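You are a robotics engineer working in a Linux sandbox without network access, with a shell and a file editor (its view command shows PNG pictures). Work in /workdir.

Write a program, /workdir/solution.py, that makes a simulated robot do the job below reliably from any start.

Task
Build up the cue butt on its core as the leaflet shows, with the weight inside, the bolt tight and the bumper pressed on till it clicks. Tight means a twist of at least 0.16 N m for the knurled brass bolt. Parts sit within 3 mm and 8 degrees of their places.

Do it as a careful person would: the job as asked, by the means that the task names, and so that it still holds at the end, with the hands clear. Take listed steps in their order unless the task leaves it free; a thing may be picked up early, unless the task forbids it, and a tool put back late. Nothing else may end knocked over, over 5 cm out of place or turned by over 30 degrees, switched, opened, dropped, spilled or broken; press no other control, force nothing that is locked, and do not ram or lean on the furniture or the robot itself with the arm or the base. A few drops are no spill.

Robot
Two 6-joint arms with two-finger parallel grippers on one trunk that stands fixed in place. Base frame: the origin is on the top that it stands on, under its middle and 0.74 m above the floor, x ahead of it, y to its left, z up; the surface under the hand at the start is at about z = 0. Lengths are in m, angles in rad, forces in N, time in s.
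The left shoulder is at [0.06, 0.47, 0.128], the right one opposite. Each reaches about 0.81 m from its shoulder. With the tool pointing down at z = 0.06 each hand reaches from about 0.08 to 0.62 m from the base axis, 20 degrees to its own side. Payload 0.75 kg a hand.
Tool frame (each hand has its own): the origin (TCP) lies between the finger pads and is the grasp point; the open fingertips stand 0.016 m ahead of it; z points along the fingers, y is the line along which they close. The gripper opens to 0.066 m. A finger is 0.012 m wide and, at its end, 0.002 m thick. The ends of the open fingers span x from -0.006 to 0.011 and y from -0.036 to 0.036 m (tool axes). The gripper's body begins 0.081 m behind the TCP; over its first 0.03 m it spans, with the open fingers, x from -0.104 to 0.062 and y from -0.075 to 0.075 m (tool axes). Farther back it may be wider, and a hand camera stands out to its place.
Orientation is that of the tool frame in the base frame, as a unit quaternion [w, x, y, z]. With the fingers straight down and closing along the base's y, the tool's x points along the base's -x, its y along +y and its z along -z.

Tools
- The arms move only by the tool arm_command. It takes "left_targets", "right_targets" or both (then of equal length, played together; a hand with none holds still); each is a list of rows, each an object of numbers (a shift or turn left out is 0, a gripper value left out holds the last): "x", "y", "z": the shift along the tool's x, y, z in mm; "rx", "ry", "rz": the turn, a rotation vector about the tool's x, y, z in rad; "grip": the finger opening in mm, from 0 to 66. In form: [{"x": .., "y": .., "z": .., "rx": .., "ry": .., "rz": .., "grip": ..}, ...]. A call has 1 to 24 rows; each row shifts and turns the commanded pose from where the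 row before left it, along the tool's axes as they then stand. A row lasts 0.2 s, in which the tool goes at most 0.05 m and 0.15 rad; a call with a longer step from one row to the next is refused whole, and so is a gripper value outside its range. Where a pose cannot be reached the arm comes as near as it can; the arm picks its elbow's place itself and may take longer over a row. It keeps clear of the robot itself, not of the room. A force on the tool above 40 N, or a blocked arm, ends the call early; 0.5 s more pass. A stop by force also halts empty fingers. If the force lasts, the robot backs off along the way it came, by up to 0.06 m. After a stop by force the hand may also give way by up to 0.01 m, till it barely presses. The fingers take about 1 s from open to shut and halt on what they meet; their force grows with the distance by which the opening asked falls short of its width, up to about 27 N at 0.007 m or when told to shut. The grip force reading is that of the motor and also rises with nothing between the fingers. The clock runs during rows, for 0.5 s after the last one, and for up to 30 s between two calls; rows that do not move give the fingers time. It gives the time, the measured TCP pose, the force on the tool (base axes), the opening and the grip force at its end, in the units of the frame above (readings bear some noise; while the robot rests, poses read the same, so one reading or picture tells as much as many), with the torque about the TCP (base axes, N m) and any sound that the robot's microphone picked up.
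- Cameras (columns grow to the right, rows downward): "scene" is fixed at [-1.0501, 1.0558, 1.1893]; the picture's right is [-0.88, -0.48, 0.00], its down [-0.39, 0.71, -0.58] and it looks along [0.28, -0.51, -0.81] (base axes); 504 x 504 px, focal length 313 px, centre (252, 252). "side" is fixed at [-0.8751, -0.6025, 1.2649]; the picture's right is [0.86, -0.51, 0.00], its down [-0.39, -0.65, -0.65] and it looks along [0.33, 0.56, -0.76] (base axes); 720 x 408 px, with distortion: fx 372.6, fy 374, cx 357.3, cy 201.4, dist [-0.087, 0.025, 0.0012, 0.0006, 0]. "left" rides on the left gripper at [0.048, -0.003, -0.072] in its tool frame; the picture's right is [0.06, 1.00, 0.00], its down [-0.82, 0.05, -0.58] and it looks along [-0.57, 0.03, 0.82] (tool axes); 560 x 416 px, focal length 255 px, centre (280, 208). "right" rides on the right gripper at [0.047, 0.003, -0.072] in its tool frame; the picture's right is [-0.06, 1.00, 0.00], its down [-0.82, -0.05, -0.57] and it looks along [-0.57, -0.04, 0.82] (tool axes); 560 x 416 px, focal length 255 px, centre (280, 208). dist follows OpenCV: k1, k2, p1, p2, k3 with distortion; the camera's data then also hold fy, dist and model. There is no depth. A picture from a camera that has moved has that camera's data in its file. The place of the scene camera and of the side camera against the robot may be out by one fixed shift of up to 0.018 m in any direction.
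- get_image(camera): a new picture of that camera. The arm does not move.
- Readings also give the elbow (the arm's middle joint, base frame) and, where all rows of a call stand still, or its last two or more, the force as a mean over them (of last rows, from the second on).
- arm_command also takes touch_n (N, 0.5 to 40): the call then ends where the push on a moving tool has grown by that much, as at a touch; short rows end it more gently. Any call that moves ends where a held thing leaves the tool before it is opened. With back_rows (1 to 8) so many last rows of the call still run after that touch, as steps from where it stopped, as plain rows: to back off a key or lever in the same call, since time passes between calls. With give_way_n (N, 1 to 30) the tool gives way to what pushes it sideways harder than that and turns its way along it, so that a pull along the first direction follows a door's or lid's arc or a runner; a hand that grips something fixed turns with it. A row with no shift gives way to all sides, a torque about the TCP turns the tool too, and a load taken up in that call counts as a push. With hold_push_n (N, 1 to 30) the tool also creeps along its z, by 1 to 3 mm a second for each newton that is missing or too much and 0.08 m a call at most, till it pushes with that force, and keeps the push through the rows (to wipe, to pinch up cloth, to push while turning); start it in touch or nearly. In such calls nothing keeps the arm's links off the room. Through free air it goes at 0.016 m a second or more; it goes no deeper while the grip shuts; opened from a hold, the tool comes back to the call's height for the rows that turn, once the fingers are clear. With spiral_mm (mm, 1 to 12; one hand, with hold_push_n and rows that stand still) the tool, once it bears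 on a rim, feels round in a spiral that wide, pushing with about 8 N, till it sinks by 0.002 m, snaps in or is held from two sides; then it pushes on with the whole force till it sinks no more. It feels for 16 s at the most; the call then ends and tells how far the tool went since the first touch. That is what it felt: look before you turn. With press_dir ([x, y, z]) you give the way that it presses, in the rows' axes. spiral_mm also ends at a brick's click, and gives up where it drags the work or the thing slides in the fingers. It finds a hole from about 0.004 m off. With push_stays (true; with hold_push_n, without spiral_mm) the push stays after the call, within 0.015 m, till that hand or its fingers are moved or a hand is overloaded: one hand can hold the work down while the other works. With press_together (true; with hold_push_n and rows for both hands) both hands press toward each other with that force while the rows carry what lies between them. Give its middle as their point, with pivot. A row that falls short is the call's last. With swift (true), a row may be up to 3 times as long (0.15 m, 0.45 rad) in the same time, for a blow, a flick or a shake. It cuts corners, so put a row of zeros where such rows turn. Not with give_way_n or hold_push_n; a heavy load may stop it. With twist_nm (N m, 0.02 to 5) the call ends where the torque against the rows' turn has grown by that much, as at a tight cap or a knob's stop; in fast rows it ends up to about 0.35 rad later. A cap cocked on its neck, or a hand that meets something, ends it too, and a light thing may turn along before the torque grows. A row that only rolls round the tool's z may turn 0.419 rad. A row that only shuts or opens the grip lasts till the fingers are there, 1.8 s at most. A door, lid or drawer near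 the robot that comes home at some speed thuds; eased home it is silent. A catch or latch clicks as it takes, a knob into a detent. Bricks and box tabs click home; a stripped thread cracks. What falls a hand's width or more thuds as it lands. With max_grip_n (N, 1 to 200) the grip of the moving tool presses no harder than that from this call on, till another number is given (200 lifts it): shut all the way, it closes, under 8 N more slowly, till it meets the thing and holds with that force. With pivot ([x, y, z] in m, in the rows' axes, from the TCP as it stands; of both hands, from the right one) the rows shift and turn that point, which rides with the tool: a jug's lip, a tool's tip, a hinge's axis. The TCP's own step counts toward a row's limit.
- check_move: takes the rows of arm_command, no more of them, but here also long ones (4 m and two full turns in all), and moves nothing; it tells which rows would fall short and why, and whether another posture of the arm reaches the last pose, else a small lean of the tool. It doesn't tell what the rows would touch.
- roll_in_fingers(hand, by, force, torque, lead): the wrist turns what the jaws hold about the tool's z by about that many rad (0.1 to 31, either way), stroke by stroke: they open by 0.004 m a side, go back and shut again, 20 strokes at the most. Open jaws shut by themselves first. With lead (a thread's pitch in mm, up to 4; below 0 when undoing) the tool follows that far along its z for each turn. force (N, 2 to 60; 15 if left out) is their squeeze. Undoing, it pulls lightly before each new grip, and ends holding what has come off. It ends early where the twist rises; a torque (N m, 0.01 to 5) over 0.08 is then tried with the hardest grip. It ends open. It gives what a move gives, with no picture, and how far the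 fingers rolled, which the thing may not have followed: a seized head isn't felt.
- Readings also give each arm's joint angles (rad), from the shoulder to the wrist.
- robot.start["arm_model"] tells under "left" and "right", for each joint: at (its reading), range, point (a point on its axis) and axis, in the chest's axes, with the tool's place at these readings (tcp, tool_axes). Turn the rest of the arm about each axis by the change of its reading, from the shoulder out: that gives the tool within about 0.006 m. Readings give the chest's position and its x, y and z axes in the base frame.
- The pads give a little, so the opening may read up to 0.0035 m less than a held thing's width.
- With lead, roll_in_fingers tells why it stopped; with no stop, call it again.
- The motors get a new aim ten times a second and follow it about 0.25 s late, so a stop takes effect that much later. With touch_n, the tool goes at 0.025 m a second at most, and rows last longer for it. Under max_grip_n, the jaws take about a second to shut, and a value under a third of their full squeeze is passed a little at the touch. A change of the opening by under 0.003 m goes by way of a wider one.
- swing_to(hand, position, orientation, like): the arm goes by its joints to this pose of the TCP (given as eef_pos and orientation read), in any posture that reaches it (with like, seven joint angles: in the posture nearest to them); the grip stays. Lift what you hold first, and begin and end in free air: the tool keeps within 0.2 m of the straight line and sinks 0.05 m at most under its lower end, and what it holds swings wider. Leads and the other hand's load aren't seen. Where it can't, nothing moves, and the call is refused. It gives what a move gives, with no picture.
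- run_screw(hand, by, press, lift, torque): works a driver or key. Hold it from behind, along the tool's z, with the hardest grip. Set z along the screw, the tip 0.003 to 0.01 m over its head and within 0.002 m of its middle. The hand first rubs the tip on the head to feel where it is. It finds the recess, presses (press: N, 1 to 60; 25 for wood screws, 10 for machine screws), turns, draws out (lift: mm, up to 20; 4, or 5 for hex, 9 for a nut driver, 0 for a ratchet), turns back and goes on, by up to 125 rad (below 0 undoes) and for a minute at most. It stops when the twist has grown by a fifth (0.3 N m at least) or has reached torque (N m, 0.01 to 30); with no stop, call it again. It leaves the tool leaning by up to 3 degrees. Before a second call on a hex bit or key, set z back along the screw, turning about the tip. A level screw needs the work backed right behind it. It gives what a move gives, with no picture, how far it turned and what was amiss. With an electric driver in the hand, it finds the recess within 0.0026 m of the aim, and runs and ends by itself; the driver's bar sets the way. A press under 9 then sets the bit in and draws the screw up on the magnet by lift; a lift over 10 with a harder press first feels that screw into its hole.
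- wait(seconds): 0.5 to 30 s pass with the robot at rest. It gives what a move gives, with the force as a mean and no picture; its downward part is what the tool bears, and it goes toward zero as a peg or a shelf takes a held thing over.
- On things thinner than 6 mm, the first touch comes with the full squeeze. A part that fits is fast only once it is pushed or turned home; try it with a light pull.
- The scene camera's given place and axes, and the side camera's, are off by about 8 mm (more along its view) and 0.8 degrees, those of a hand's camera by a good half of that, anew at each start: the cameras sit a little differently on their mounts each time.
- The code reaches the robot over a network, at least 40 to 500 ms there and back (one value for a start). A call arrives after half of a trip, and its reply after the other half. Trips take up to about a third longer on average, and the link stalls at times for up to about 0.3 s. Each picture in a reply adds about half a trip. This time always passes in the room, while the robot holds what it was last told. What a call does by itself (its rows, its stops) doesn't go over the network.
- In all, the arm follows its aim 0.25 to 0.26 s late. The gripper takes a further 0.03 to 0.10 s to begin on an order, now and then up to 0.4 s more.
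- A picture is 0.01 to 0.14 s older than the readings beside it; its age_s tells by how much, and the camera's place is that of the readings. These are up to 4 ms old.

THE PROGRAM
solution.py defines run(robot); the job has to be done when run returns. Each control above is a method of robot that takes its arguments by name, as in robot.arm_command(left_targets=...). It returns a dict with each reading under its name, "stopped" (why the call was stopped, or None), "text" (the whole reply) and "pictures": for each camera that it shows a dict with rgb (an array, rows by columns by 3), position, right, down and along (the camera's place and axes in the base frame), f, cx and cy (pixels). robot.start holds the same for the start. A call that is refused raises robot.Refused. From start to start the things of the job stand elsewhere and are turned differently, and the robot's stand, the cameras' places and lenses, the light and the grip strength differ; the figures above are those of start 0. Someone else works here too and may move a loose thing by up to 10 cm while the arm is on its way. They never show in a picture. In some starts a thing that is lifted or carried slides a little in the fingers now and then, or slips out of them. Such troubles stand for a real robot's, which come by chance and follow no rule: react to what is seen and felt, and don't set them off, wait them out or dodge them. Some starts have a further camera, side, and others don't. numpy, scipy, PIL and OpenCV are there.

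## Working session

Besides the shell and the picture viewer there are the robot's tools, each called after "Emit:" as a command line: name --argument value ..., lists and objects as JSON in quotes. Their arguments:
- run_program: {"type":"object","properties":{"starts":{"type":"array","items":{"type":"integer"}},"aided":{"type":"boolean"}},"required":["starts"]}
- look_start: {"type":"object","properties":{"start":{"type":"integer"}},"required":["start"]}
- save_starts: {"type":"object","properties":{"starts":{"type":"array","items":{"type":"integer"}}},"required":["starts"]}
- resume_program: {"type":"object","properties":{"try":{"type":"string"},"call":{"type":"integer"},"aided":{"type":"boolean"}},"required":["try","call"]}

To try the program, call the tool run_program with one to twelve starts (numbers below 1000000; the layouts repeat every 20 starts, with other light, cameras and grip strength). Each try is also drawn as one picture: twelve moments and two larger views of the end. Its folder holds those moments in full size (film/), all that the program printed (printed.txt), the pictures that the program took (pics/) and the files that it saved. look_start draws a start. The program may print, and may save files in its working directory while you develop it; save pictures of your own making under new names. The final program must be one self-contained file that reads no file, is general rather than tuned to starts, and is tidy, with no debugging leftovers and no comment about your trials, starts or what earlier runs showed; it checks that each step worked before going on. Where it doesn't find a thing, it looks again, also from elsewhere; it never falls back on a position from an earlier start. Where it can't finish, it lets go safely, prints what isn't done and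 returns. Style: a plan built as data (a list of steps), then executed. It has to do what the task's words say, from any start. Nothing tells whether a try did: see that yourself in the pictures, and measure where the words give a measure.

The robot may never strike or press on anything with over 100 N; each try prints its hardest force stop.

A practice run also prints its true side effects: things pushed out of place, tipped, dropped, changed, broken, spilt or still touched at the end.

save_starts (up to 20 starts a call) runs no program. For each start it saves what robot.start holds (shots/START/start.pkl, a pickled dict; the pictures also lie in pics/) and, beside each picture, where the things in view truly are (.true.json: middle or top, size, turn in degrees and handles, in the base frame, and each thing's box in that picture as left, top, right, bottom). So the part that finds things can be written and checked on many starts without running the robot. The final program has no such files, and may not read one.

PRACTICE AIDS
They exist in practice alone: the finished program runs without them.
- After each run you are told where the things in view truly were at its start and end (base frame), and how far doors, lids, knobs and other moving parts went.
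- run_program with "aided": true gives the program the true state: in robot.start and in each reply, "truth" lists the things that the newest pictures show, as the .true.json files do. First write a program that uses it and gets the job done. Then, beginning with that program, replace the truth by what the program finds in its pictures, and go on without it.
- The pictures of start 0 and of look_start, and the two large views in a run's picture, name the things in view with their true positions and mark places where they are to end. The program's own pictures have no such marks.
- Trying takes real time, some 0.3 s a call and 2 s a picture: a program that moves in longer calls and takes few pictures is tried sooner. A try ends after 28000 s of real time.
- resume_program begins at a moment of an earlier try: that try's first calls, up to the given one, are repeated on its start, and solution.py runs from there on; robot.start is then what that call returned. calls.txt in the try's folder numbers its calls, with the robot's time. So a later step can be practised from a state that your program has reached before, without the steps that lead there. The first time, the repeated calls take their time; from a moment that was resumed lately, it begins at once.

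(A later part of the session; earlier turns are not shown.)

```bash
cd /workdir; cat src/90_job.py; echo ------; cat dev/util.py dev/rec.py; echo -----; cat dev/truth.py
```

```text
# -------------------------------------------------------------------------------------- the job

PITCH = 1.5 * MM  # of the bolt's thread
TIGHT = 0.16  # N m
STROKE = 2.6  # how far the wrist rolls to either side of its middle


class Job:
    """The steps of the job.  Each can be taken up again after a setback, from where things then stand."""

    def __init__(self, robot, parts):
        self.scene = Scene([Arm(robot, side) for side in ("left", "right")])
        self.scout = Scout(self.scene, parts)
        self.seat = SEAT  # the top of the stack
        self.tip = CORE_END  # what the next part has to meet
        self.lost_holder = None
        self.entered = False  # the part in hand has been seen to go on or into the core
        self.left_at_core = False  # it has left the fingers there

    # ---- getting a part into a hand

    def take(self, kind, depth):
        """Have a part in a hand, gripped so that it can go this far down at the core."""
        scene = self.scene
        for arm in scene.arms:
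            if arm.load and grasp_at_core(scene, arm, arm.load, depth).ease > -np.inf:
                return arm
            if arm.load:
                self.put_aside(arm)
        for _ in range(4):
            self.scout.search(kind)
            options = [(direct_grasp(scene, thing, depth), thing) for thing in scene.find(kind)]
            grasp, thing = max(options, key=lambda option: option[0].ease)
            if grasp.ease > -np.inf:
                self.pick(thing, grasp)
                return grasp.arm
            grasp, there = relay(scene, thing, depth)
            note("RELAY", there.middle / MM, there.place.axis)  #dbg
            self.pick(thing, grasp)
            self.put_down(grasp_to_put_down(scene, grasp.arm, there))
        raise Setback(f"the {kind} could not be turned the right way up")

    def pick(self, thing, grasp):
        arm, scene, pose = grasp.arm, self.scene, grasp.pose
        held, views, blockers = thing.moved(inverse(pose)), [], scene.others(thing)
        note("pick", thing.kind, arm.side, grasp.ease, pose[:3, 2], grasp.opening / MM)  #dbg
        scene.travel(arm, shifted(pose, -HOVER * grasp.way), grip=grasp.opening)
        found = thing
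        for distance in (HOVER / 2, 0):
            tag("pick", thing.kind)  #dbg
            views.append(arm.look())
            found = locate(found, views, 8 * MM, leeway((5, 5, 3), 0.5 if thing.place.tilt < 0.05 else 5), blockers)
            note("hover", (found.middle - thing.middle) / MM, agreement(found, views[-1], blockers), merit(found, views[-1:], blockers), truly(found))  #dbg
            if merit(found, views[-1:], blockers) < 0.25:
                self.scout.lose(thing)
                raise Setback(f"the {thing.kind} is no longer where it was")
            pose = aligned(pose, held, found.place)
            if distance:
                arm.settle(shifted(pose, -distance * grasp.way), grasp.way, within=1 * MM)
        arm.slide(pose, 0.04)
        self.scout.lose(thing)
        note("at", (inverse(pose) @ arm.pose)[:3, 3] / MM)  #dbg
        if not arm.close_on(thing):
            raise Setback(f"the fingers missed the {thing.kind}")
        note("shut", (inverse(pose) @ arm.pose)[:3, 3] / MM, arm.width / MM, arm.reply[arm.side + "_gripper_force"])  #dbg
        held = found.moved(inverse(arm.pose))
        arm.load = arm.grasped = held.shifted(-Y * held.middle[1])
        arm.slide(shifted(arm.pose, 0.03 * Z), 0.04)

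    def put_down(self, grasp):
        arm = grasp.arm
        if grasp.ease == -np.inf:
            raise Setback("there is no place to put the part down")
        self.scene.travel(arm, shifted(grasp.pose, 0.03 * Z))
        arm.slide(grasp.pose, 0.025)
        self.scout.lose(arm.load.moved(arm.pose))
        arm.load = None
        arm.grip(grasp.opening)
        arm.slide(backed(arm.pose, HOVER))

    def put_aside(self, arm):
        """Put the load down on a free spot, upright if that can be."""
        spots = free_spots(self.scene)
        for axes in ([Z], heading(TURNS[::2]), [-Z]):
            grasp = easiest(grasp_to_put_down(self.scene, arm, resting(arm.load, s, axis)) for s in spots for axis in axes)
            if grasp.ease > -np.inf:
                break
        self.put_down(grasp)

    # ---- getting it onto the core

    def measure_holder(self, views):
        """Find the holder anew in these views, and keep the scene true to that."""
        holder = self.scene.holder
        found = locate(holder, views, 0.02, leeway((5, 5, 2), 0.3))
        note("holder", (found.middle - holder.middle) / MM, *[agreement(found, view) for view in views])  #dbg
        if max(agreement(found, view)[0] for view in views) < 0.25:
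            self.scout.lose(holder)
            self.lost_holder = holder
            raise Setback("the holder is no longer where it was")
        holder.place = Place(np.r_[found.place.foot[:2], holder.place.foot[2]])
        return found

    def measure_top(self, views):
        """Where the top of the work is; each stage looks at less of it, and more exactly."""
        holder = self.measure_holder(views)
        height = holder.shape.height
        upper = replace(holder, shape=replace(holder.shape, lowest=height - 0.03))
        upper = locate(upper, views, 5 * MM, leeway((2, 2, 3), 0.05))
        tip = fit(replace(upper, shape=self.tip), views, leeway(1, 0.05), (), (2, 1.5, 1.5))
        note("top", (upper.middle - holder.middle) / MM, *[agreement(upper, view) for view in views], (tip.place.foot - upper.place.foot) / MM, *[agreement(tip, view) for view in views], truly(holder.at(tip.place)))  #dbg
        if max(agreement(upper, view)[0] for view in views) < 0.3:
            raise Setback("the top of the core was not made out")
        return Place(tip.place.point(height))

    def enter(self, kind, depth):
        """Bring a part over the core and a first few millimetres down; the arm and its pose level with the top."""
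        scene, arm = self.scene, self.take(kind, depth)
        tag("held", kind)  #dbg
        views = [arm.look()]
        measure_load(views[0])
        pose = grasp_at_core(scene, arm, arm.load, depth).pose
        for sighting in sightings(scene, views[0], pose):
            scene.travel(arm, sighting)
            tag("core", kind)  #dbg
            views.append(arm.look())
            measure_load(views[-1])
        top = self.measure_top(views[1:])
        arm.slide(shifted(aligned(pose, arm.load, top), 12 * MM * Z))
        for _ in range(3):
            pose = aligned(pose, arm.load, top)
            arm.settle(shifted(pose, 4 * MM * Z), -Z, arm.load.place.foot, 0.4 * MM)
            tag("over", kind)  #dbg
            held = measure_load(arm.look())
            note("over", (held.place.foot - top.foot) / MM, held.place.tilt / DEG, rel_truth(kind))  #dbg
            if length((held.place.foot - top.foot)[:2]) < 1 * MM and held.place.tilt < 4 * DEG:
                break
        arm.slide(shifted(pose, -10 * MM * Z), 0.025, learn=0)
        tag("in", kind)  #dbg
        view = arm.look()
        held = measure_load(view, [scene.holder])
        note("in", (held.place.foot - top.foot) / MM, held.place.tilt / DEG, rel_truth(kind))  #dbg
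        above = (held.place.foot - top.foot)[2]
        if above > -3.5 * MM and kind != "bolt":
            sight = held.place.foot - view.eye
            arm.grasped = held.shifted(-sight * np.clip(above, -3 * MM, 3 * MM) / min(sight[2], -0.05)).moved(inverse(view.hand))
            raise Setback(f"the {kind} met the edge of the core")
        self.entered = True
        return arm, pose

    def lower(self, arm, pose, most):
        """Go down from a pose as far as there is room for the hand, and this far at most."""
        scene, depths = self.scene, np.arange(0, most + 1e-6, 1 * MM)
        q = arm.joints_for(shifted(pose, -depths[:, None] * Z))
        q, free = np.nan_to_num(q), arm.room(q) > 0
        free &= scene.clearance(arm, q) > 2 * MM
        free &= scene.clearance(arm, q, arm.width + 10 * MM) > 1 * MM
        depth = depths[max(np.cumprod(free).sum() - 1, 0)]
        if depth > 12 * MM:
            arm.slide(shifted(pose, -depth * Z), 0.03, learn=0)
        note("lowered", depth / MM, most / MM, (arm.pose - pose)[:3, 3] / MM)  #dbg

    def let_go(self, arm):
        arm.load, self.left_at_core = None, True
        arm.grip(arm.width + 11 * MM)
        self.rise(arm)

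    def rise(self, arm):
        """Straight up, clear of the work."""
        holder, up = self.lost_holder or next(iter(self.scene.find("holder")), None), 0.03
        if holder and length((arm.pose[:3, 3] - holder.middle)[:2]) < 0.04:
            below = 2 * arm.load.shape.height / 3 if arm.load else 0
            up = max(holder.place.point(holder.shape.height)[2] + 0.03 + below - arm.pose[2, 3], 0.02)
        if arm.pose[2, 3] < PARKED[2] - 0.04:
            count = int(up / 0.015) + 1
            arm.send([shifted(arm.aim, Z * up * k / count) for k in range(1, count + 1)])

    def find_on_core(self, kind, lowest):
        """Look at the work from the side: where on its axis the part seems to be, and how sure that is."""
        holder = self.scene.holder
        tag("check", kind)  #dbg
        view = self.scout.look_at(holder.place.point(lowest + SHAPES[kind].height), 0.18, 45 * DEG, skip=[holder])
        holder = self.measure_holder([view])
        found = []
        for height in np.arange(lowest - 2 * MM, holder.shape.height + 3 * MM, 2 * MM):
            part = fit(Thing(kind, holder.place.raised(height)), [view], leeway((1, 1, 0.7), 0.5), [holder], (3, 2, 1.5))
            found.append((merit(part, [view], [holder]), (part.place.foot - holder.place.foot)[2], part))
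        note("scan", kind, *["%.0f:%.2f" % ((h - lowest) / MM, m) for m, h, _ in found[:5] + sorted(found[5:], key=lambda f: -f[0])[:2]], rel_truth(kind))  #dbg
        return found

    def confirm(self, kind, home, hidden=False):
        """Check that a part has come to rest at its height on the core; if not, it is a loose part again."""
        found = self.find_on_core(kind, max(home, CORE_HEIGHT - 0.03) if hidden else home)
        at_home = max([worth for worth, height, _ in found if abs(height - home) < 3 * MM], default=0)
        worth, _, part = max((entry for entry in found if entry[1] > home + 5 * MM), key=lambda e: e[0], default=(0, 0, None))
        stuck = worth > max(at_home + 0.15, 0.5)
        entered, self.entered, self.left_at_core = self.entered, False, False
        if stuck:
            self.scene.things.append(part)
            raise Setback(f"the {kind} has stuck on its way")
        if at_home < 0.4 and not entered:
            raise Setback(f"the {kind} is not on the core")
        self.scout.wanted.remove(kind)

    # ---- the steps

    def survey(self, _):
        self.scout.survey()

    def thread(self, kind):
        """Slide a ring, the sleeve or the cap down the core onto the stack."""
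        travel = CORE_HEIGHT - self.seat
        if not self.left_at_core:
            arm, pose = self.enter(kind, min(travel - 5 * MM, 0.06))
            self.lower(arm, pose, travel - 2.5 * MM)
            self.let_go(arm)
        self.confirm(kind, self.seat)
        self.seat += SHAPES[kind].height
        stack = turned((RING_RADIUS / MM, SEAT / MM, self.seat / MM))
        self.scene.holder.shape = SHAPES["holder"].joined(stack)

    def sink(self, kind):
        """Lower the weight into the core's bore."""
        if not self.left_at_core:
            arm, pose = self.enter(kind, 15 * MM)
            self.lower(arm, pose, SHAPES[kind].height)
            self.let_go(arm)
        self.confirm(kind, CORE_HEIGHT - 55 * MM, hidden=True)

    def stand(self, kind):
        """Stand the bolt in the mouth of its thread."""
        if not self.left_at_core:
            self.let_go(self.enter(kind, 6 * MM)[0])
        self.entered = False
        self.confirm(kind, CORE_HEIGHT - 3 * MM)

    def tighten(self, kind):
        """Screw the bolt down, stroke by stroke, till the twist that it takes shows that it is tight."""
        scene, holder = self.scene, self.scene.holder
        bolt = Thing(kind, holder.place.raised(CORE_HEIGHT - 6 * MM))
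        held = bolt.at(Place(Z * (TIP + BOLT_SHANK + 3.5 * MM), -Z))  # on the axis of the wrist's roll
        opening, grasps = 2 * bolt.shape.radius + 12 * MM, []
        for arm in scene.arms:
            pose = aligned(frame(downward(0), 0 * Z), held, bolt.place)
            pose = pose @ frame(about(2, np.nan_to_num(-STROKE + arm.offset[5] - arm.joints_for(pose)[5])), 0 * Z)
            runs = np.array([[pose, backed(pose, 0.03)]])
            grasps.append(Grasp(ease_of(scene, arm, runs, opening, [holder])[0], arm, pose))
        grasp = easiest(grasps)
        if grasp.ease == -np.inf:
            raise Setback("neither hand can stand upright over the bolt")
        arm, idle = grasp.arm, []
        scene.travel(arm, backed(grasp.pose, 0.03), grip=opening)
        for _ in range(16):
            arm.roll(0.15)
            idle.append(arm.twist)
            tag("stroke", kind)  #dbg
            view = arm.look()
            bolt = locate(bolt, [view], 6 * MM, leeway((2, 2, 4), 0.3))
            if agreement(bolt, view)[0] < 0.25:
                raise Setback("the bolt's head was not made out")
            cap = fit(replace(bolt, shape=turned((RING_RADIUS / MM, 0, 8), rims=[])).shifted(Z * (holder.place.foot[2] + self.seat - 8 * MM - bolt.place.foot[2])), [view], leeway((1, 1, 3), 0.3), [bolt])  #dbg
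            gap = bolt.place.foot[2] + BOLT_SHANK - holder.place.foot[2] - self.seat
            pose = aligned(arm.pose, held, Place(bolt.place.foot))
            off = (inverse(arm.pose) @ pose)[:3, 3]
            note("stroke gap", gap / MM, (bolt.place.foot[2] + BOLT_SHANK - cap.place.foot[2]) / MM - 8, agreement(bolt, view), "off", off / MM, "idle", arm.twist, rel_truth(kind))  #dbg
            if length(off[:2]) > 1.5 * MM or abs(off[2]) > 2.5 * MM:
                arm.slide(backed(arm.pose, max(15 * MM - off[2], 1 * MM)))
                arm.settle(backed(pose, 12 * MM), -Z)
                arm.slide(pose, 0.03)
            holder.place = Place(np.r_[bolt.place.foot[:2], holder.place.foot[2]])
            tight = arm.close_on(bolt) and self.turn(arm, np.median(idle), gap)
            arm.grip(opening)
            if tight:
                self.tip = SHAPES[kind].raised(self.seat - BOLT_SHANK)
                self.tip = replace(self.tip, lowest=self.seat + 1 * MM)
                holder.shape = holder.shape.joined(self.tip)
                self.rise(arm)
                return
            arm.roll(-STROKE - arm.read_joints[5])
        raise Setback("the bolt does not come tight")

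    def turn(self, arm, idle, gap):
        """One stroke, in shorter and shorter turns as the bolt gets home; True once it is tight."""
        twists = [0.0]
        while arm.read_joints[5] < STROKE - 0.1:
            angle = 0.12 if twists[-1] > 0.7 * TIGHT else 0.28 if gap < 4 * MM else 0.72
            angle = min(angle, STROKE - arm.read_joints[5])
            arm.roll(angle, angle * PITCH / (2 * np.pi))
            twists.append(arm.twist - idle)
            if min(twists[-3:]) > 1.1 * TIGHT or np.mean(([0] * 6 + twists)[-6:]) > TIGHT:
                break
        note("twists", *twists, arm.pose[:3, 3] / MM, arm.width / MM)  #dbg
        return arm.read_joints[5] < STROKE - 0.1

    def press(self, kind):
        """Press the bumper over the bolt's head till it clicks."""
        if not self.left_at_core:
            arm, pose = self.enter(kind, 13 * MM)
            arm.heard = ""
            for depth in MM * np.array([19, 27, 38]):
                arm.slide(shifted(pose, -depth * Z), 0.025, learn=0)
                note("press", depth / MM, (arm.pose - pose)[:3, 3] / MM, arm.heard)  #dbg
                if "snap" in arm.heard or "click" in arm.heard:
                    break
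            else:
                raise Setback("the bumper did not click")
            self.let_go(arm)
        self.confirm(kind, self.seat)

    def clear_away(self, _):
        for arm in self.scene.arms:
            self.scene.park(arm)

    # ---- setbacks

    def recover(self):
        """Get both hands free and sure of themselves, and the holder back in the scene if it was lost."""
        for arm in self.scene.arms:
            if arm.load and not arm.holds(arm.load):
                dropped, arm.load = arm.load.moved(arm.pose), None
                self.scout.lose(dropped)
                self.left_at_core = any(length((dropped.middle - h.middle)[:2]) < 0.015 for h in self.scene.find("holder"))
            if not arm.load and arm.width < OPEN - 5 * MM:
                arm.grip(arm.width + 12 * MM)
            with suppress(Setback):
                self.rise(arm)
            arm.anchor()
        self.entered &= self.left_at_core
        if self.lost_holder:
            self.scout.search_for_holder(self.lost_holder)
            self.lost_holder = None

    def give_up(self):
        for arm in self.scene.arms:
            if arm.load:
                self.put_aside(arm)
        self.clear_away(None)


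@dataclass(frozen=True)
class Step:
    title: str
    action: Callable
    part: str = None


STACK = ["black ring", "checked ring", "black ring", "sleeve", "black ring", "checked ring", "black ring", "red ring", "cap"]
PARTS = [*STACK, "weight", "bolt", "bumper"]
PLAN = [
    Step("survey the bench", Job.survey),
    *(Step(f"slide part {k + 1}, a {kind}, onto the core", Job.thread, kind) for k, kind in enumerate(STACK)),
    Step("lower the weight into the core", Job.sink, "weight"),
    Step("stand the bolt in the core", Job.stand, "bolt"),
    Step("screw the bolt tight", Job.tighten, "bolt"),
    Step("press the bumper on", Job.press, "bumper"),
    Step("take the hands away", Job.clear_away),
]
TRIES = 6


def carry_out(job, step, failures):
    for attempt in range(TRIES):
        try:
            if attempt:
                job.recover()
            step.action(job, step.part)
            return True
        except failures as failure:
            note("SETBACK", step.title, repr(failure)[:200])  #dbg
            print(f"Setback ({step.title}): {str(failure)[:100]}")
    return False


def run(robot):
    job, failures = Job(robot, PARTS), (Setback, robot.Refused)
    job, first = resume(job, robot)  #dbg
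    for number, step in enumerate(PLAN):
        if number < first: continue  #dbg
        dump(job, number)  #dbg
        if not carry_out(job, step, failures):
            for wind_down in (job.recover, job.give_up):
                with suppress(*failures):
                    wind_down()
            print("Not done:", "; ".join(later.title for later in PLAN[number:]))
            return
    print("Done.")
------


_NOTES=open('notes.txt','w'); RESUME=None
def note(*a):
    def f(x):
        if isinstance(x,(float,np.floating)): return '%.2f'%x
        if isinstance(x,tuple): return '('+' '.join(map(f,x))+')'
        if isinstance(x,(np.ndarray,list)): return '['+' '.join('%.1f'%v for v in np.ravel(x))+']'
        return str(x)
    print(REC.n,*map(f,a),file=_NOTES,flush=True)
def tag(*a): REC.tag=a
def _true(kind): return [o for o in getattr(REC,'truth',[]) if KIND.get(o['name'])==kind]
def truly(t):
    T=_true(t.kind)
    if not T: return ''
    m=t.place.point(SHAPES[t.kind].height/2); o=min(T,key=lambda o:length(o['centre']-m))
    return 'err[%.0f %.0f %.0f]T%d'%(*(m-o['centre'])/MM,o['tilt'])
def rel_truth(kind):
    T,H=_true(kind),_true('holder')
    if not T or not H: return ''
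    c=np.array(H[0]['centre']); o=min(T,key=lambda o:length((o['centre']-c)[:2])-.05*o['centre'][2])
    return 'true[%.0f %.0f %.0f]T%d'%(*(o['centre']-c-Z*(SHAPES[kind].height/2+.0825))/MM,o['tilt'])+(' hy%d'%H[0]['yaw'] if kind=='bolt' else '')
def _plain(x):
    if isinstance(x,Thing): return ('Thing',x.kind,x.place.foot,x.place.axis,_plain(x.shape))
    if isinstance(x,Shape): return ('Shape',x.drums,x.rims,x.lowest)
    if isinstance(x,list): return [_plain(y) for y in x]
    return x
def _rich(x):
    if isinstance(x,tuple) and isinstance(x[0],str) and x[0]=='Thing': return Thing(x[1],Place(x[2],x[3]),_rich(x[4]) if x[1]=='holder' or x[1] not in SHAPES else None)
    if isinstance(x,tuple) and isinstance(x[0],str) and x[0]=='Shape': return Shape(x[1],x[2],x[-1])
    if isinstance(x,list): return [_rich(y) for y in x]
    return x
def dump(job,k):
    import pickle
    P=lambda o:{a:_plain(v) for a,v in vars(o).items() if a not in('robot','reply','scene','scout','arms')}
    pickle.dump(dict(arms=[P(a) for a in job.scene.arms],scene=P(job.scene),scout=P(job.scout),job=P(job),n=REC.n,k=k),open('s%d.pkl'%k,'wb'))
    note('==== STEP',k,PLAN[k].title,'t',REC.t)
def fill_state(job,d):
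    for o,v in [*zip(job.scene.arms,d['arms']),(job.scene,d['scene']),(job.scout,d['scout']),(job,d['job'])]: vars(o).update({a:_rich(x) for a,x in v.items()})
def resume(job,robot):
    import pickle
    if not RESUME: return job,0
    d=pickle.load(open('/workdir/runs/'+RESUME+'.pkl','rb')); fill_state(job,d); REC.n=d['n']
    for a in job.scene.arms: a.note(robot.start) if 'left_width' in robot.start else 0
    return job,d['k']


# ---- development wrapper ----
import pickle as _pk, time as _tm, traceback as _tb
class _Rec:
    def __init__(s, robot):
        s._r = robot; s.start = robot.start; s.Refused = robot.Refused
        s.log = [dict(kind='start', res=robot.start)]; s.tag = None; s.n = 0; s.t = 0
    def __getattr__(s, name):
        def call(**k):
            res = getattr(s._r, name)(**k); s.n += 1; s.t = res.get('time_s', s.t)
            keep = {a: b for a, b in res.items() if a != 'pictures'}
            keep['pictures'] = {c: {a: b for a, b in p.items() if a != 'rgb'} for c, p in (res.get('pictures') or {}).items()}
            s.log.append(dict(kind=name, n=s.n, args=k, res=keep, tag=s.tag))
            if 'truth' in res: s.truth = res['truth']
            return res
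        return call
    def save(s):
        s.log[0] = dict(kind='start', res={**s.start, 'pictures': {c: {a: b for a, b in p.items() if a != 'rgb'} for c, p in s.start['pictures'].items()}})
        _pk.dump(s.log, open('log.pkl', 'wb'))
_run = run
def run(robot):
    global REC
    REC = _Rec(robot); t = _tm.time()
    try: _run(REC)
    except Exception: print(_tb.format_exc())
    finally:
        REC.save(); print('wall', round(_tm.time() - t), 'cpu', round(_tm.process_time()), 'calls', REC.n, 'sim', REC.t)
-----
KIND={'butt core holder':'holder','black ring':'black ring','checked ring':'checked ring','red ring':'red ring','blue ring':'blue ring','brown burl sleeve':'sleeve','white butt cap':'cap','steel balance weight':'weight','knurled brass bolt':'bolt','rubber bumper':'bumper'}
def truth_scene(arms,truth):
    sc=Scene(arms)
    for o in truth:
        c=np.array(o['centre'])
        if 'board' in o['name']: sc.board=level_frame(c[0],c[1],(o['yaw']+90)*DEG)
        elif 'leaflet' in o['name']: sc.leaflet=level_frame(c[0],c[1],(o['yaw']+90)*DEG)
        else: k=KIND[o['name']]; sc.things.append(Thing(k,Place(c-Z*SHAPES[k].height/2)))
    return sc
```

```bash
cd /workdir; sed -n '/^def spot_rings/,/^def board_outline/p;/^def calibrate(/,/^    def cameras/p' old/src_b/40_calibrate.py; cat tools/t25.py; cat tools/replay.py; cat tools/lib.py; cat tools/ed.py; ls runs | tail -30
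```

```text
def spot_rings(view):
    """Match the board's pattern of rings to a picture: ring numbers, their pixels, the board's place."""
    cell, corner, shape = 2.5 * MM, np.array([-0.15, -0.55]), (300, 440)
    ground = np.dstack([*(np.indices(shape) * cell + corner[:, None, None]), np.full(shape, RING_MIDDLES[0, 2])])
    colours = np.log(sample(view.rgb, view.project(ground)) + 10)
    usable = cv2.erode(np.float32(view.shows(ground) & (length(ground - view.eye) < 0.62)), np.ones((17, 17)))
    radius = cell * np.hypot(*np.mgrid[-10:11, -10:11])
    band, rest = np.abs(radius - 12.5 * MM) < 3 * MM, np.abs(radius - 22 * MM) < 3 * MM
    band, rest = (cv2.filter2D(colours, -1, kernel / kernel.sum()) for kernel in (band, rest))
    stands_out = (band - rest) * (usable * (rest @ BLUISH < -0.24) * (rest @ REDDISH < 0.3))[..., None]
    likeness = [np.float32(stands_out @ MARKS[ring.kind]) for ring in BOARD_RINGS]
    boards = np.mgrid[0.05:0.45:0.005, -0.25:0.25:0.005, -0.3:0.31:0.05].reshape(3, -1)
    cells = (apply(level_frame(*boards), RING_MIDDLES)[..., :2] - corner) / cell
    lenient = [cv2.blur(cv2.dilate(np.clip(like, 0, 0.45), np.ones((5, 5))), (5, 5)) for like in likeness]
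    best = sum(sample(like, cells[:, k, ::-1]) for k, like in enumerate(lenient)).argmax()
    numbers, pixels = [], []
    for k, like in enumerate(likeness):
        near = like * (length(np.moveaxis(np.indices(shape), 0, -1) - cells[best, k]) < 7)
        if near.max() > 0.2:
            numbers.append(k)
            pixels.append(view.project(ground[np.unravel_index(near.argmax(), shape)]))
    return numbers, np.array(pixels), boards[:, best]


def board_outline(eye):
def calibrate(arms, views):
    """Find the arms' joint offsets and the board's frame from pictures of the board."""
    spotted = [(view, *spot_rings(view)) for view in views]
    board = max(spotted, key=lambda entry: len(entry[1]))[3]
    spotted = [entry for entry in spotted if len(entry[1]) >= 3 and length((entry[3] - board) * [1, 1, 0.2]) < 0.085]
    if any(sum(entry[0].arm is arm for entry in spotted) < 2 for arm in arms):
        raise Setback("the board was not seen well enough")
    values = np.r_[board, np.zeros(12 * len(arms))]
    spread = np.tile(np.r_[np.array([2, 1.5, 1.5, 4, 2, 3]) * DEG, [1.5 * MM] * 3, [0.5 * DEG] * 3], len(arms))

    def cameras(values):
from lib import *
for d in sys.argv[1:]:
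    arms,S,ts,_=surveys(d)
    for views in S[:5]:
        for a in arms: a.offset,a.slack=np.zeros(6),np.eye(4); calibrate_mount([v for v in views if v.arm is a][0])
        for v in views: v.refresh()
        print(d,'true board',ts.board[:2,3]/MM,np.arctan2(ts.board[1,0],ts.board[0,0])/DEG)
        print('  ',*['%s%d(%d,%d,%d)'%(v.arm.side[0],len(k),b[0]/MM,b[1]/MM,b[2]/DEG) for v in views for k,px,b in [spot_rings(v)]])
        try:
            B=calibrate(arms,views); print('  ',B[:2,3]/MM,'%.1f'%(np.arctan2(B[1,0],B[0,0])/DEG),*[a.offset/DEG for a in arms],*[np.r_[a.slack[:3,3]/MM,rotation_vector(a.slack[:3,:3])/DEG] for a in arms])
            print('   rings',*['%.2f'%merit(fit(r,near,STANDING),near) for r in [r.moved(B) for r in BOARD_RINGS] for near in [best_views(views,r.middle,[])] if near])
        except Setback as e: print('  ',e)
"""open-loop replay of a logged run: Replay(run) behaves like robot while the kinds of the calls match"""
from lib import *
class Diverged(Exception): pass
class Replay:
    class Refused(Exception): pass
    def __init__(s,d,n=0):
        s.d=f'/workdir/runs/{d}'; s.log=pickle.load(open(s.d+'/log.pkl','rb')); s.by={e.get('n',0):e for e in s.log}
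        s.files={c:sorted(glob.glob(f'{s.d}/pics/*_{c}.png'),key=lambda f:int(os.path.basename(f).split('_')[0])) for c in('left','right')}
        cnt={'left':0,'right':0}; s.pic={}
        for e in s.log:
            for c in (e['res'].get('pictures') or {}):
                if c in cnt and cnt[c]<len(s.files[c]): s.pic[e.get('n',0),c]=s.files[c][cnt[c]]; cnt[c]+=1
        s.start=s.res(0); s.n=n; s.t=0
    def res(s,n):
        r=dict(s.by[n]['res']); r['pictures']={c:{**p,'rgb':cv2.imread(s.pic[n,c])[...,::-1].copy()} for c,p in (r.get('pictures') or {}).items() if (n,c) in s.pic}
        if 'truth' in r: s.truth=r['truth']
        return r
    def __getattr__(s,name):
        if name.startswith('_') or name in('truth','tag'): raise AttributeError(name)
        def call(**k):
            s.n+=1; e=s.by.get(s.n)
            if not e or e['kind']!=name: raise Diverged(f'{s.n} {name} vs {e and e["kind"]}')
            return s.res(s.n)
        return call
_u=open('/workdir/dev/util.py').read().replace("open('notes.txt','w')","sys.stdout")
def use(R):
    g=Arm.__init__.__globals__; g['REC']=R; exec(_u,g); g['dump']=lambda *a:0; return g
def job_at(d,k):
    R=Replay(d); g=use(R); job=Job(R,PARTS); S=pickle.load(open(f'/workdir/runs/{d}/s{k}.pkl','rb')); g['fill_state'](job,S); R.n=S['n']; return R,job
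import pickle,sys,glob,time,os
import numpy as np
if os.path.exists('/workdir/v/a.png'): os.remove('/workdir/v/a.png')
for f in sorted(glob.glob('/workdir/src/*.py')): exec(compile(open(f).read(),f,'exec'))
note=tag=lambda *a:0; truly=rel_truth=lambda *a:''
np.set_printoptions(precision=2,suppress=True,linewidth=200)
def load(d):
    log=pickle.load(open(d+'/log.pkl','rb'))
    files={c:iter(sorted(glob.glob(f'{d}/pics/*_{c}.png'),key=lambda f:int(os.path.basename(f).split('_')[0]))) for c in('left','right')}
    def rgb(n,c): return cv2.imread(next(files[c]))[...,::-1].copy()
    class R: start=log[0]['res']
    arms={s:Arm(R,s) for s in('left','right')}; views=[]; truth={}
    for e in log:
        r=e['res']
        if 'left_width' in r:
            for a in arms.values(): a.note(r)
        for o in r.get('truth',[]):
            if not any(length(np.subtract(o['centre'],p['centre']))<.004 for p in truth.setdefault(o['name'],[])): truth[o['name']].append(o)
        for c,p in (r.get('pictures') or {}).items():
            if c in arms:
                v=View(arms[c],{**p,'rgb':rgb(e.get('n',0),c)}); v.tag=e.get('tag'); v.n=e.get('n',0); v.truth=r.get('truth'); views.append(v)
    return log,list(arms.values()),views,truth
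def tile(ims,n,f='v/a.png'):
    h=max(i.shape[0] for i in ims); w=max(i.shape[1] for i in ims)
    ims=[np.pad(i,((0,h-i.shape[0]),(0,w-i.shape[1]),(0,0))) for i in ims]
    ims=ims+[0*ims[0]]*(-len(ims)%n); cv2.imwrite('/workdir/'+f,np.clip(np.vstack([np.hstack(ims[i:i+n]) for i in range(0,len(ims),n)])[...,::-1],0,255).astype(np.uint8))
def dots(im,px,c=(0,255,0),k=1,o=0):
    for p in np.reshape(px,(-1,2)):
        p=np.round((p-o+.5)*k-.5).astype(int)
        if 0<=p[0]<im.shape[1] and 0<=p[1]<im.shape[0]: im[p[1],p[0]]=c
    return im
def load_old(d):
    log=pickle.load(open(d+'/log.pkl','rb'))
    class R: start={**pickle.load(open('/workdir/shots/2/start.pkl','rb')),**log[0]['res']}
    arms={s:Arm(R,s) for s in('left','right')}; views=[]
    for c in arms: v=View(arms[c],R.start['pictures'][c]); v.tag=None; views.append(v)
    for e in log:
        if e['kind']=='pic':
            a=arms[e['cam']]; a.note(e['last']); v=View(a,e['res']['pictures'][e['cam']]); v.tag=e['tag']; views.append(v)
    return list(arms.values()),views,R.start['truth']
exec(open('/workdir/dev/truth.py').read())
def unwrap(v,place,rs,z,n=90):
    d=unit((v.eye-place.foot)-dot(v.eye-place.foot,place.axis)*place.axis); e=np.cross(place.axis,d)
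    a=np.arange(n)*2*np.pi/n; P=place.point(z)+rs[:,None,None]*(np.cos(a)[:,None]*d+np.sin(a)[:,None]*e)
    return sample(v.rgb,v.project(P))
def show(thing,v,size=110,k=3,blockers=(),mark=True):
    c=v.project(thing.middle); o=np.round(c-size/2).astype(int); im=cv2.getRectSubPix(v.rgb,(size,size),tuple(map(float,o+(size-1)/2))); im=cv2.resize(im,None,fx=k,fy=k,interpolation=cv2.INTER_CUBIC)
    im=255*(np.clip(im,0,255)/255)**.75
    if mark:
        px=v.project(outline(thing,v,blockers)[0])
        for d in((0,0),(1/k,0),(0,1/k),(1/k,1/k)): dots(im,px+d,(0,255,0),k,o)
    return im
def load_cal(s,run='006'):
    log,arms,views,truth=load(f'runs/{run}_start{s}'); *C,B=pickle.load(open(f'v/c{run}_{s}.pkl','rb'))
    for a,c in zip(arms,C): a.offset,a.slack,a.mount=c
    for v in views: v.refresh()
    T=[o for l in truth.values() for o in l]; sc=truth_scene(arms,T); D=B@inverse(sc.board)
    calibrate_colours(arms,views,B); sc.things=[t.moved(D) for t in sc.things]; sc.furnish(B,D@sc.leaflet)
    for t,o in zip(sc.things,[o for o in T if o['name'] in KIND]): t.true_tilt=o['tilt']
    return arms,views,sc
def load_run(d,state):
    """views of a (resumed) run with the calibration of a dumped state"""
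    log=pickle.load(open(f'runs/{d}/log.pkl','rb')); S=pickle.load(open(f'runs/{state}.pkl','rb')); arms={}
    for v in S['arms']: a=Arm.__new__(Arm); vars(a).update(v); a.load=None; a.heard=''; arms[a.side]=a
    files={c:iter(sorted(glob.glob(f'runs/{d}/pics/*_{c}.png'),key=lambda f:int(os.path.basename(f).split('_')[0]))) for c in arms}
    sc=Scene(list(arms.values())); sc.furnish(S['board'],S['leaflet'])
    sc.things=[Thing(k,Place(f,ax),Shape(dr,ri) if k=='holder' and S['stack'] else None) for k,f,ax,dr,ri in S['things']]; views=[]
    for e in log:
        r=e['res']
        if 'left_width' in r:
            for a in arms.values(): a.note(r)
        for c,p in (r.get('pictures') or {}).items():
            if c in arms:
                f=next(files[c]); v=View(arms[c],{**p,'rgb':cv2.imread(f)[...,::-1].copy()}); v.tag=e.get('tag') or ('',''); v.n=e.get('n',0); v.truth=r.get('truth'); v.file=f; views.append(v)
    return list(arms.values()),views,sc
def surveys(d):
    """the untagged survey views of a run, split per survey; truth scene"""
    log,arms,views,truth=load('runs/'+d); views=[v for v in views if v.n>0]
    notes=open(f'runs/{d}/notes.txt').read().split('\n'); ends=[int(l.split()[0]) for l in notes if ' mount ' in l][1::2]
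    out=[]
    for e in ends: out.append([v for v in views if v.n<=e][-22:])
    first={}
    T=[l[0] if 'black' not in k and 'checked' not in k else None for k,l in truth.items()]
    return arms,out,truth_scene(arms,[o for o in T if o]),views
def sub(f,a,b,n=1):
    f='/workdir/'+f; s=open(f).read(); assert s.count(a)>=1,(f,a); open(f,'w').write(s.replace(a,b) if n==0 else s.replace(a,b,n))
def between(f,a,b,new):
    """replace from the start of a up to (not including) b"""
    f='/workdir/'+f; s=open(f).read(); i=s.index(a); j=s.index(b,i+1) if b else len(s); open(f,'w').write(s[:i]+new+s[j:])
006_start3
006_start4
006_start5
006_start6
006_start7
006_start8
006_start9
007_start2
008_start2
008_start22
009_start12
009_start2
009_start8
010_start12
010_start2
010_start6
011_start12
012_start2
013_start12
014_start12
015_start12
016_start12
017_start12
018_start12
019_start10
019_start12
019_start14
019_start16
019_start4
019_start7
```

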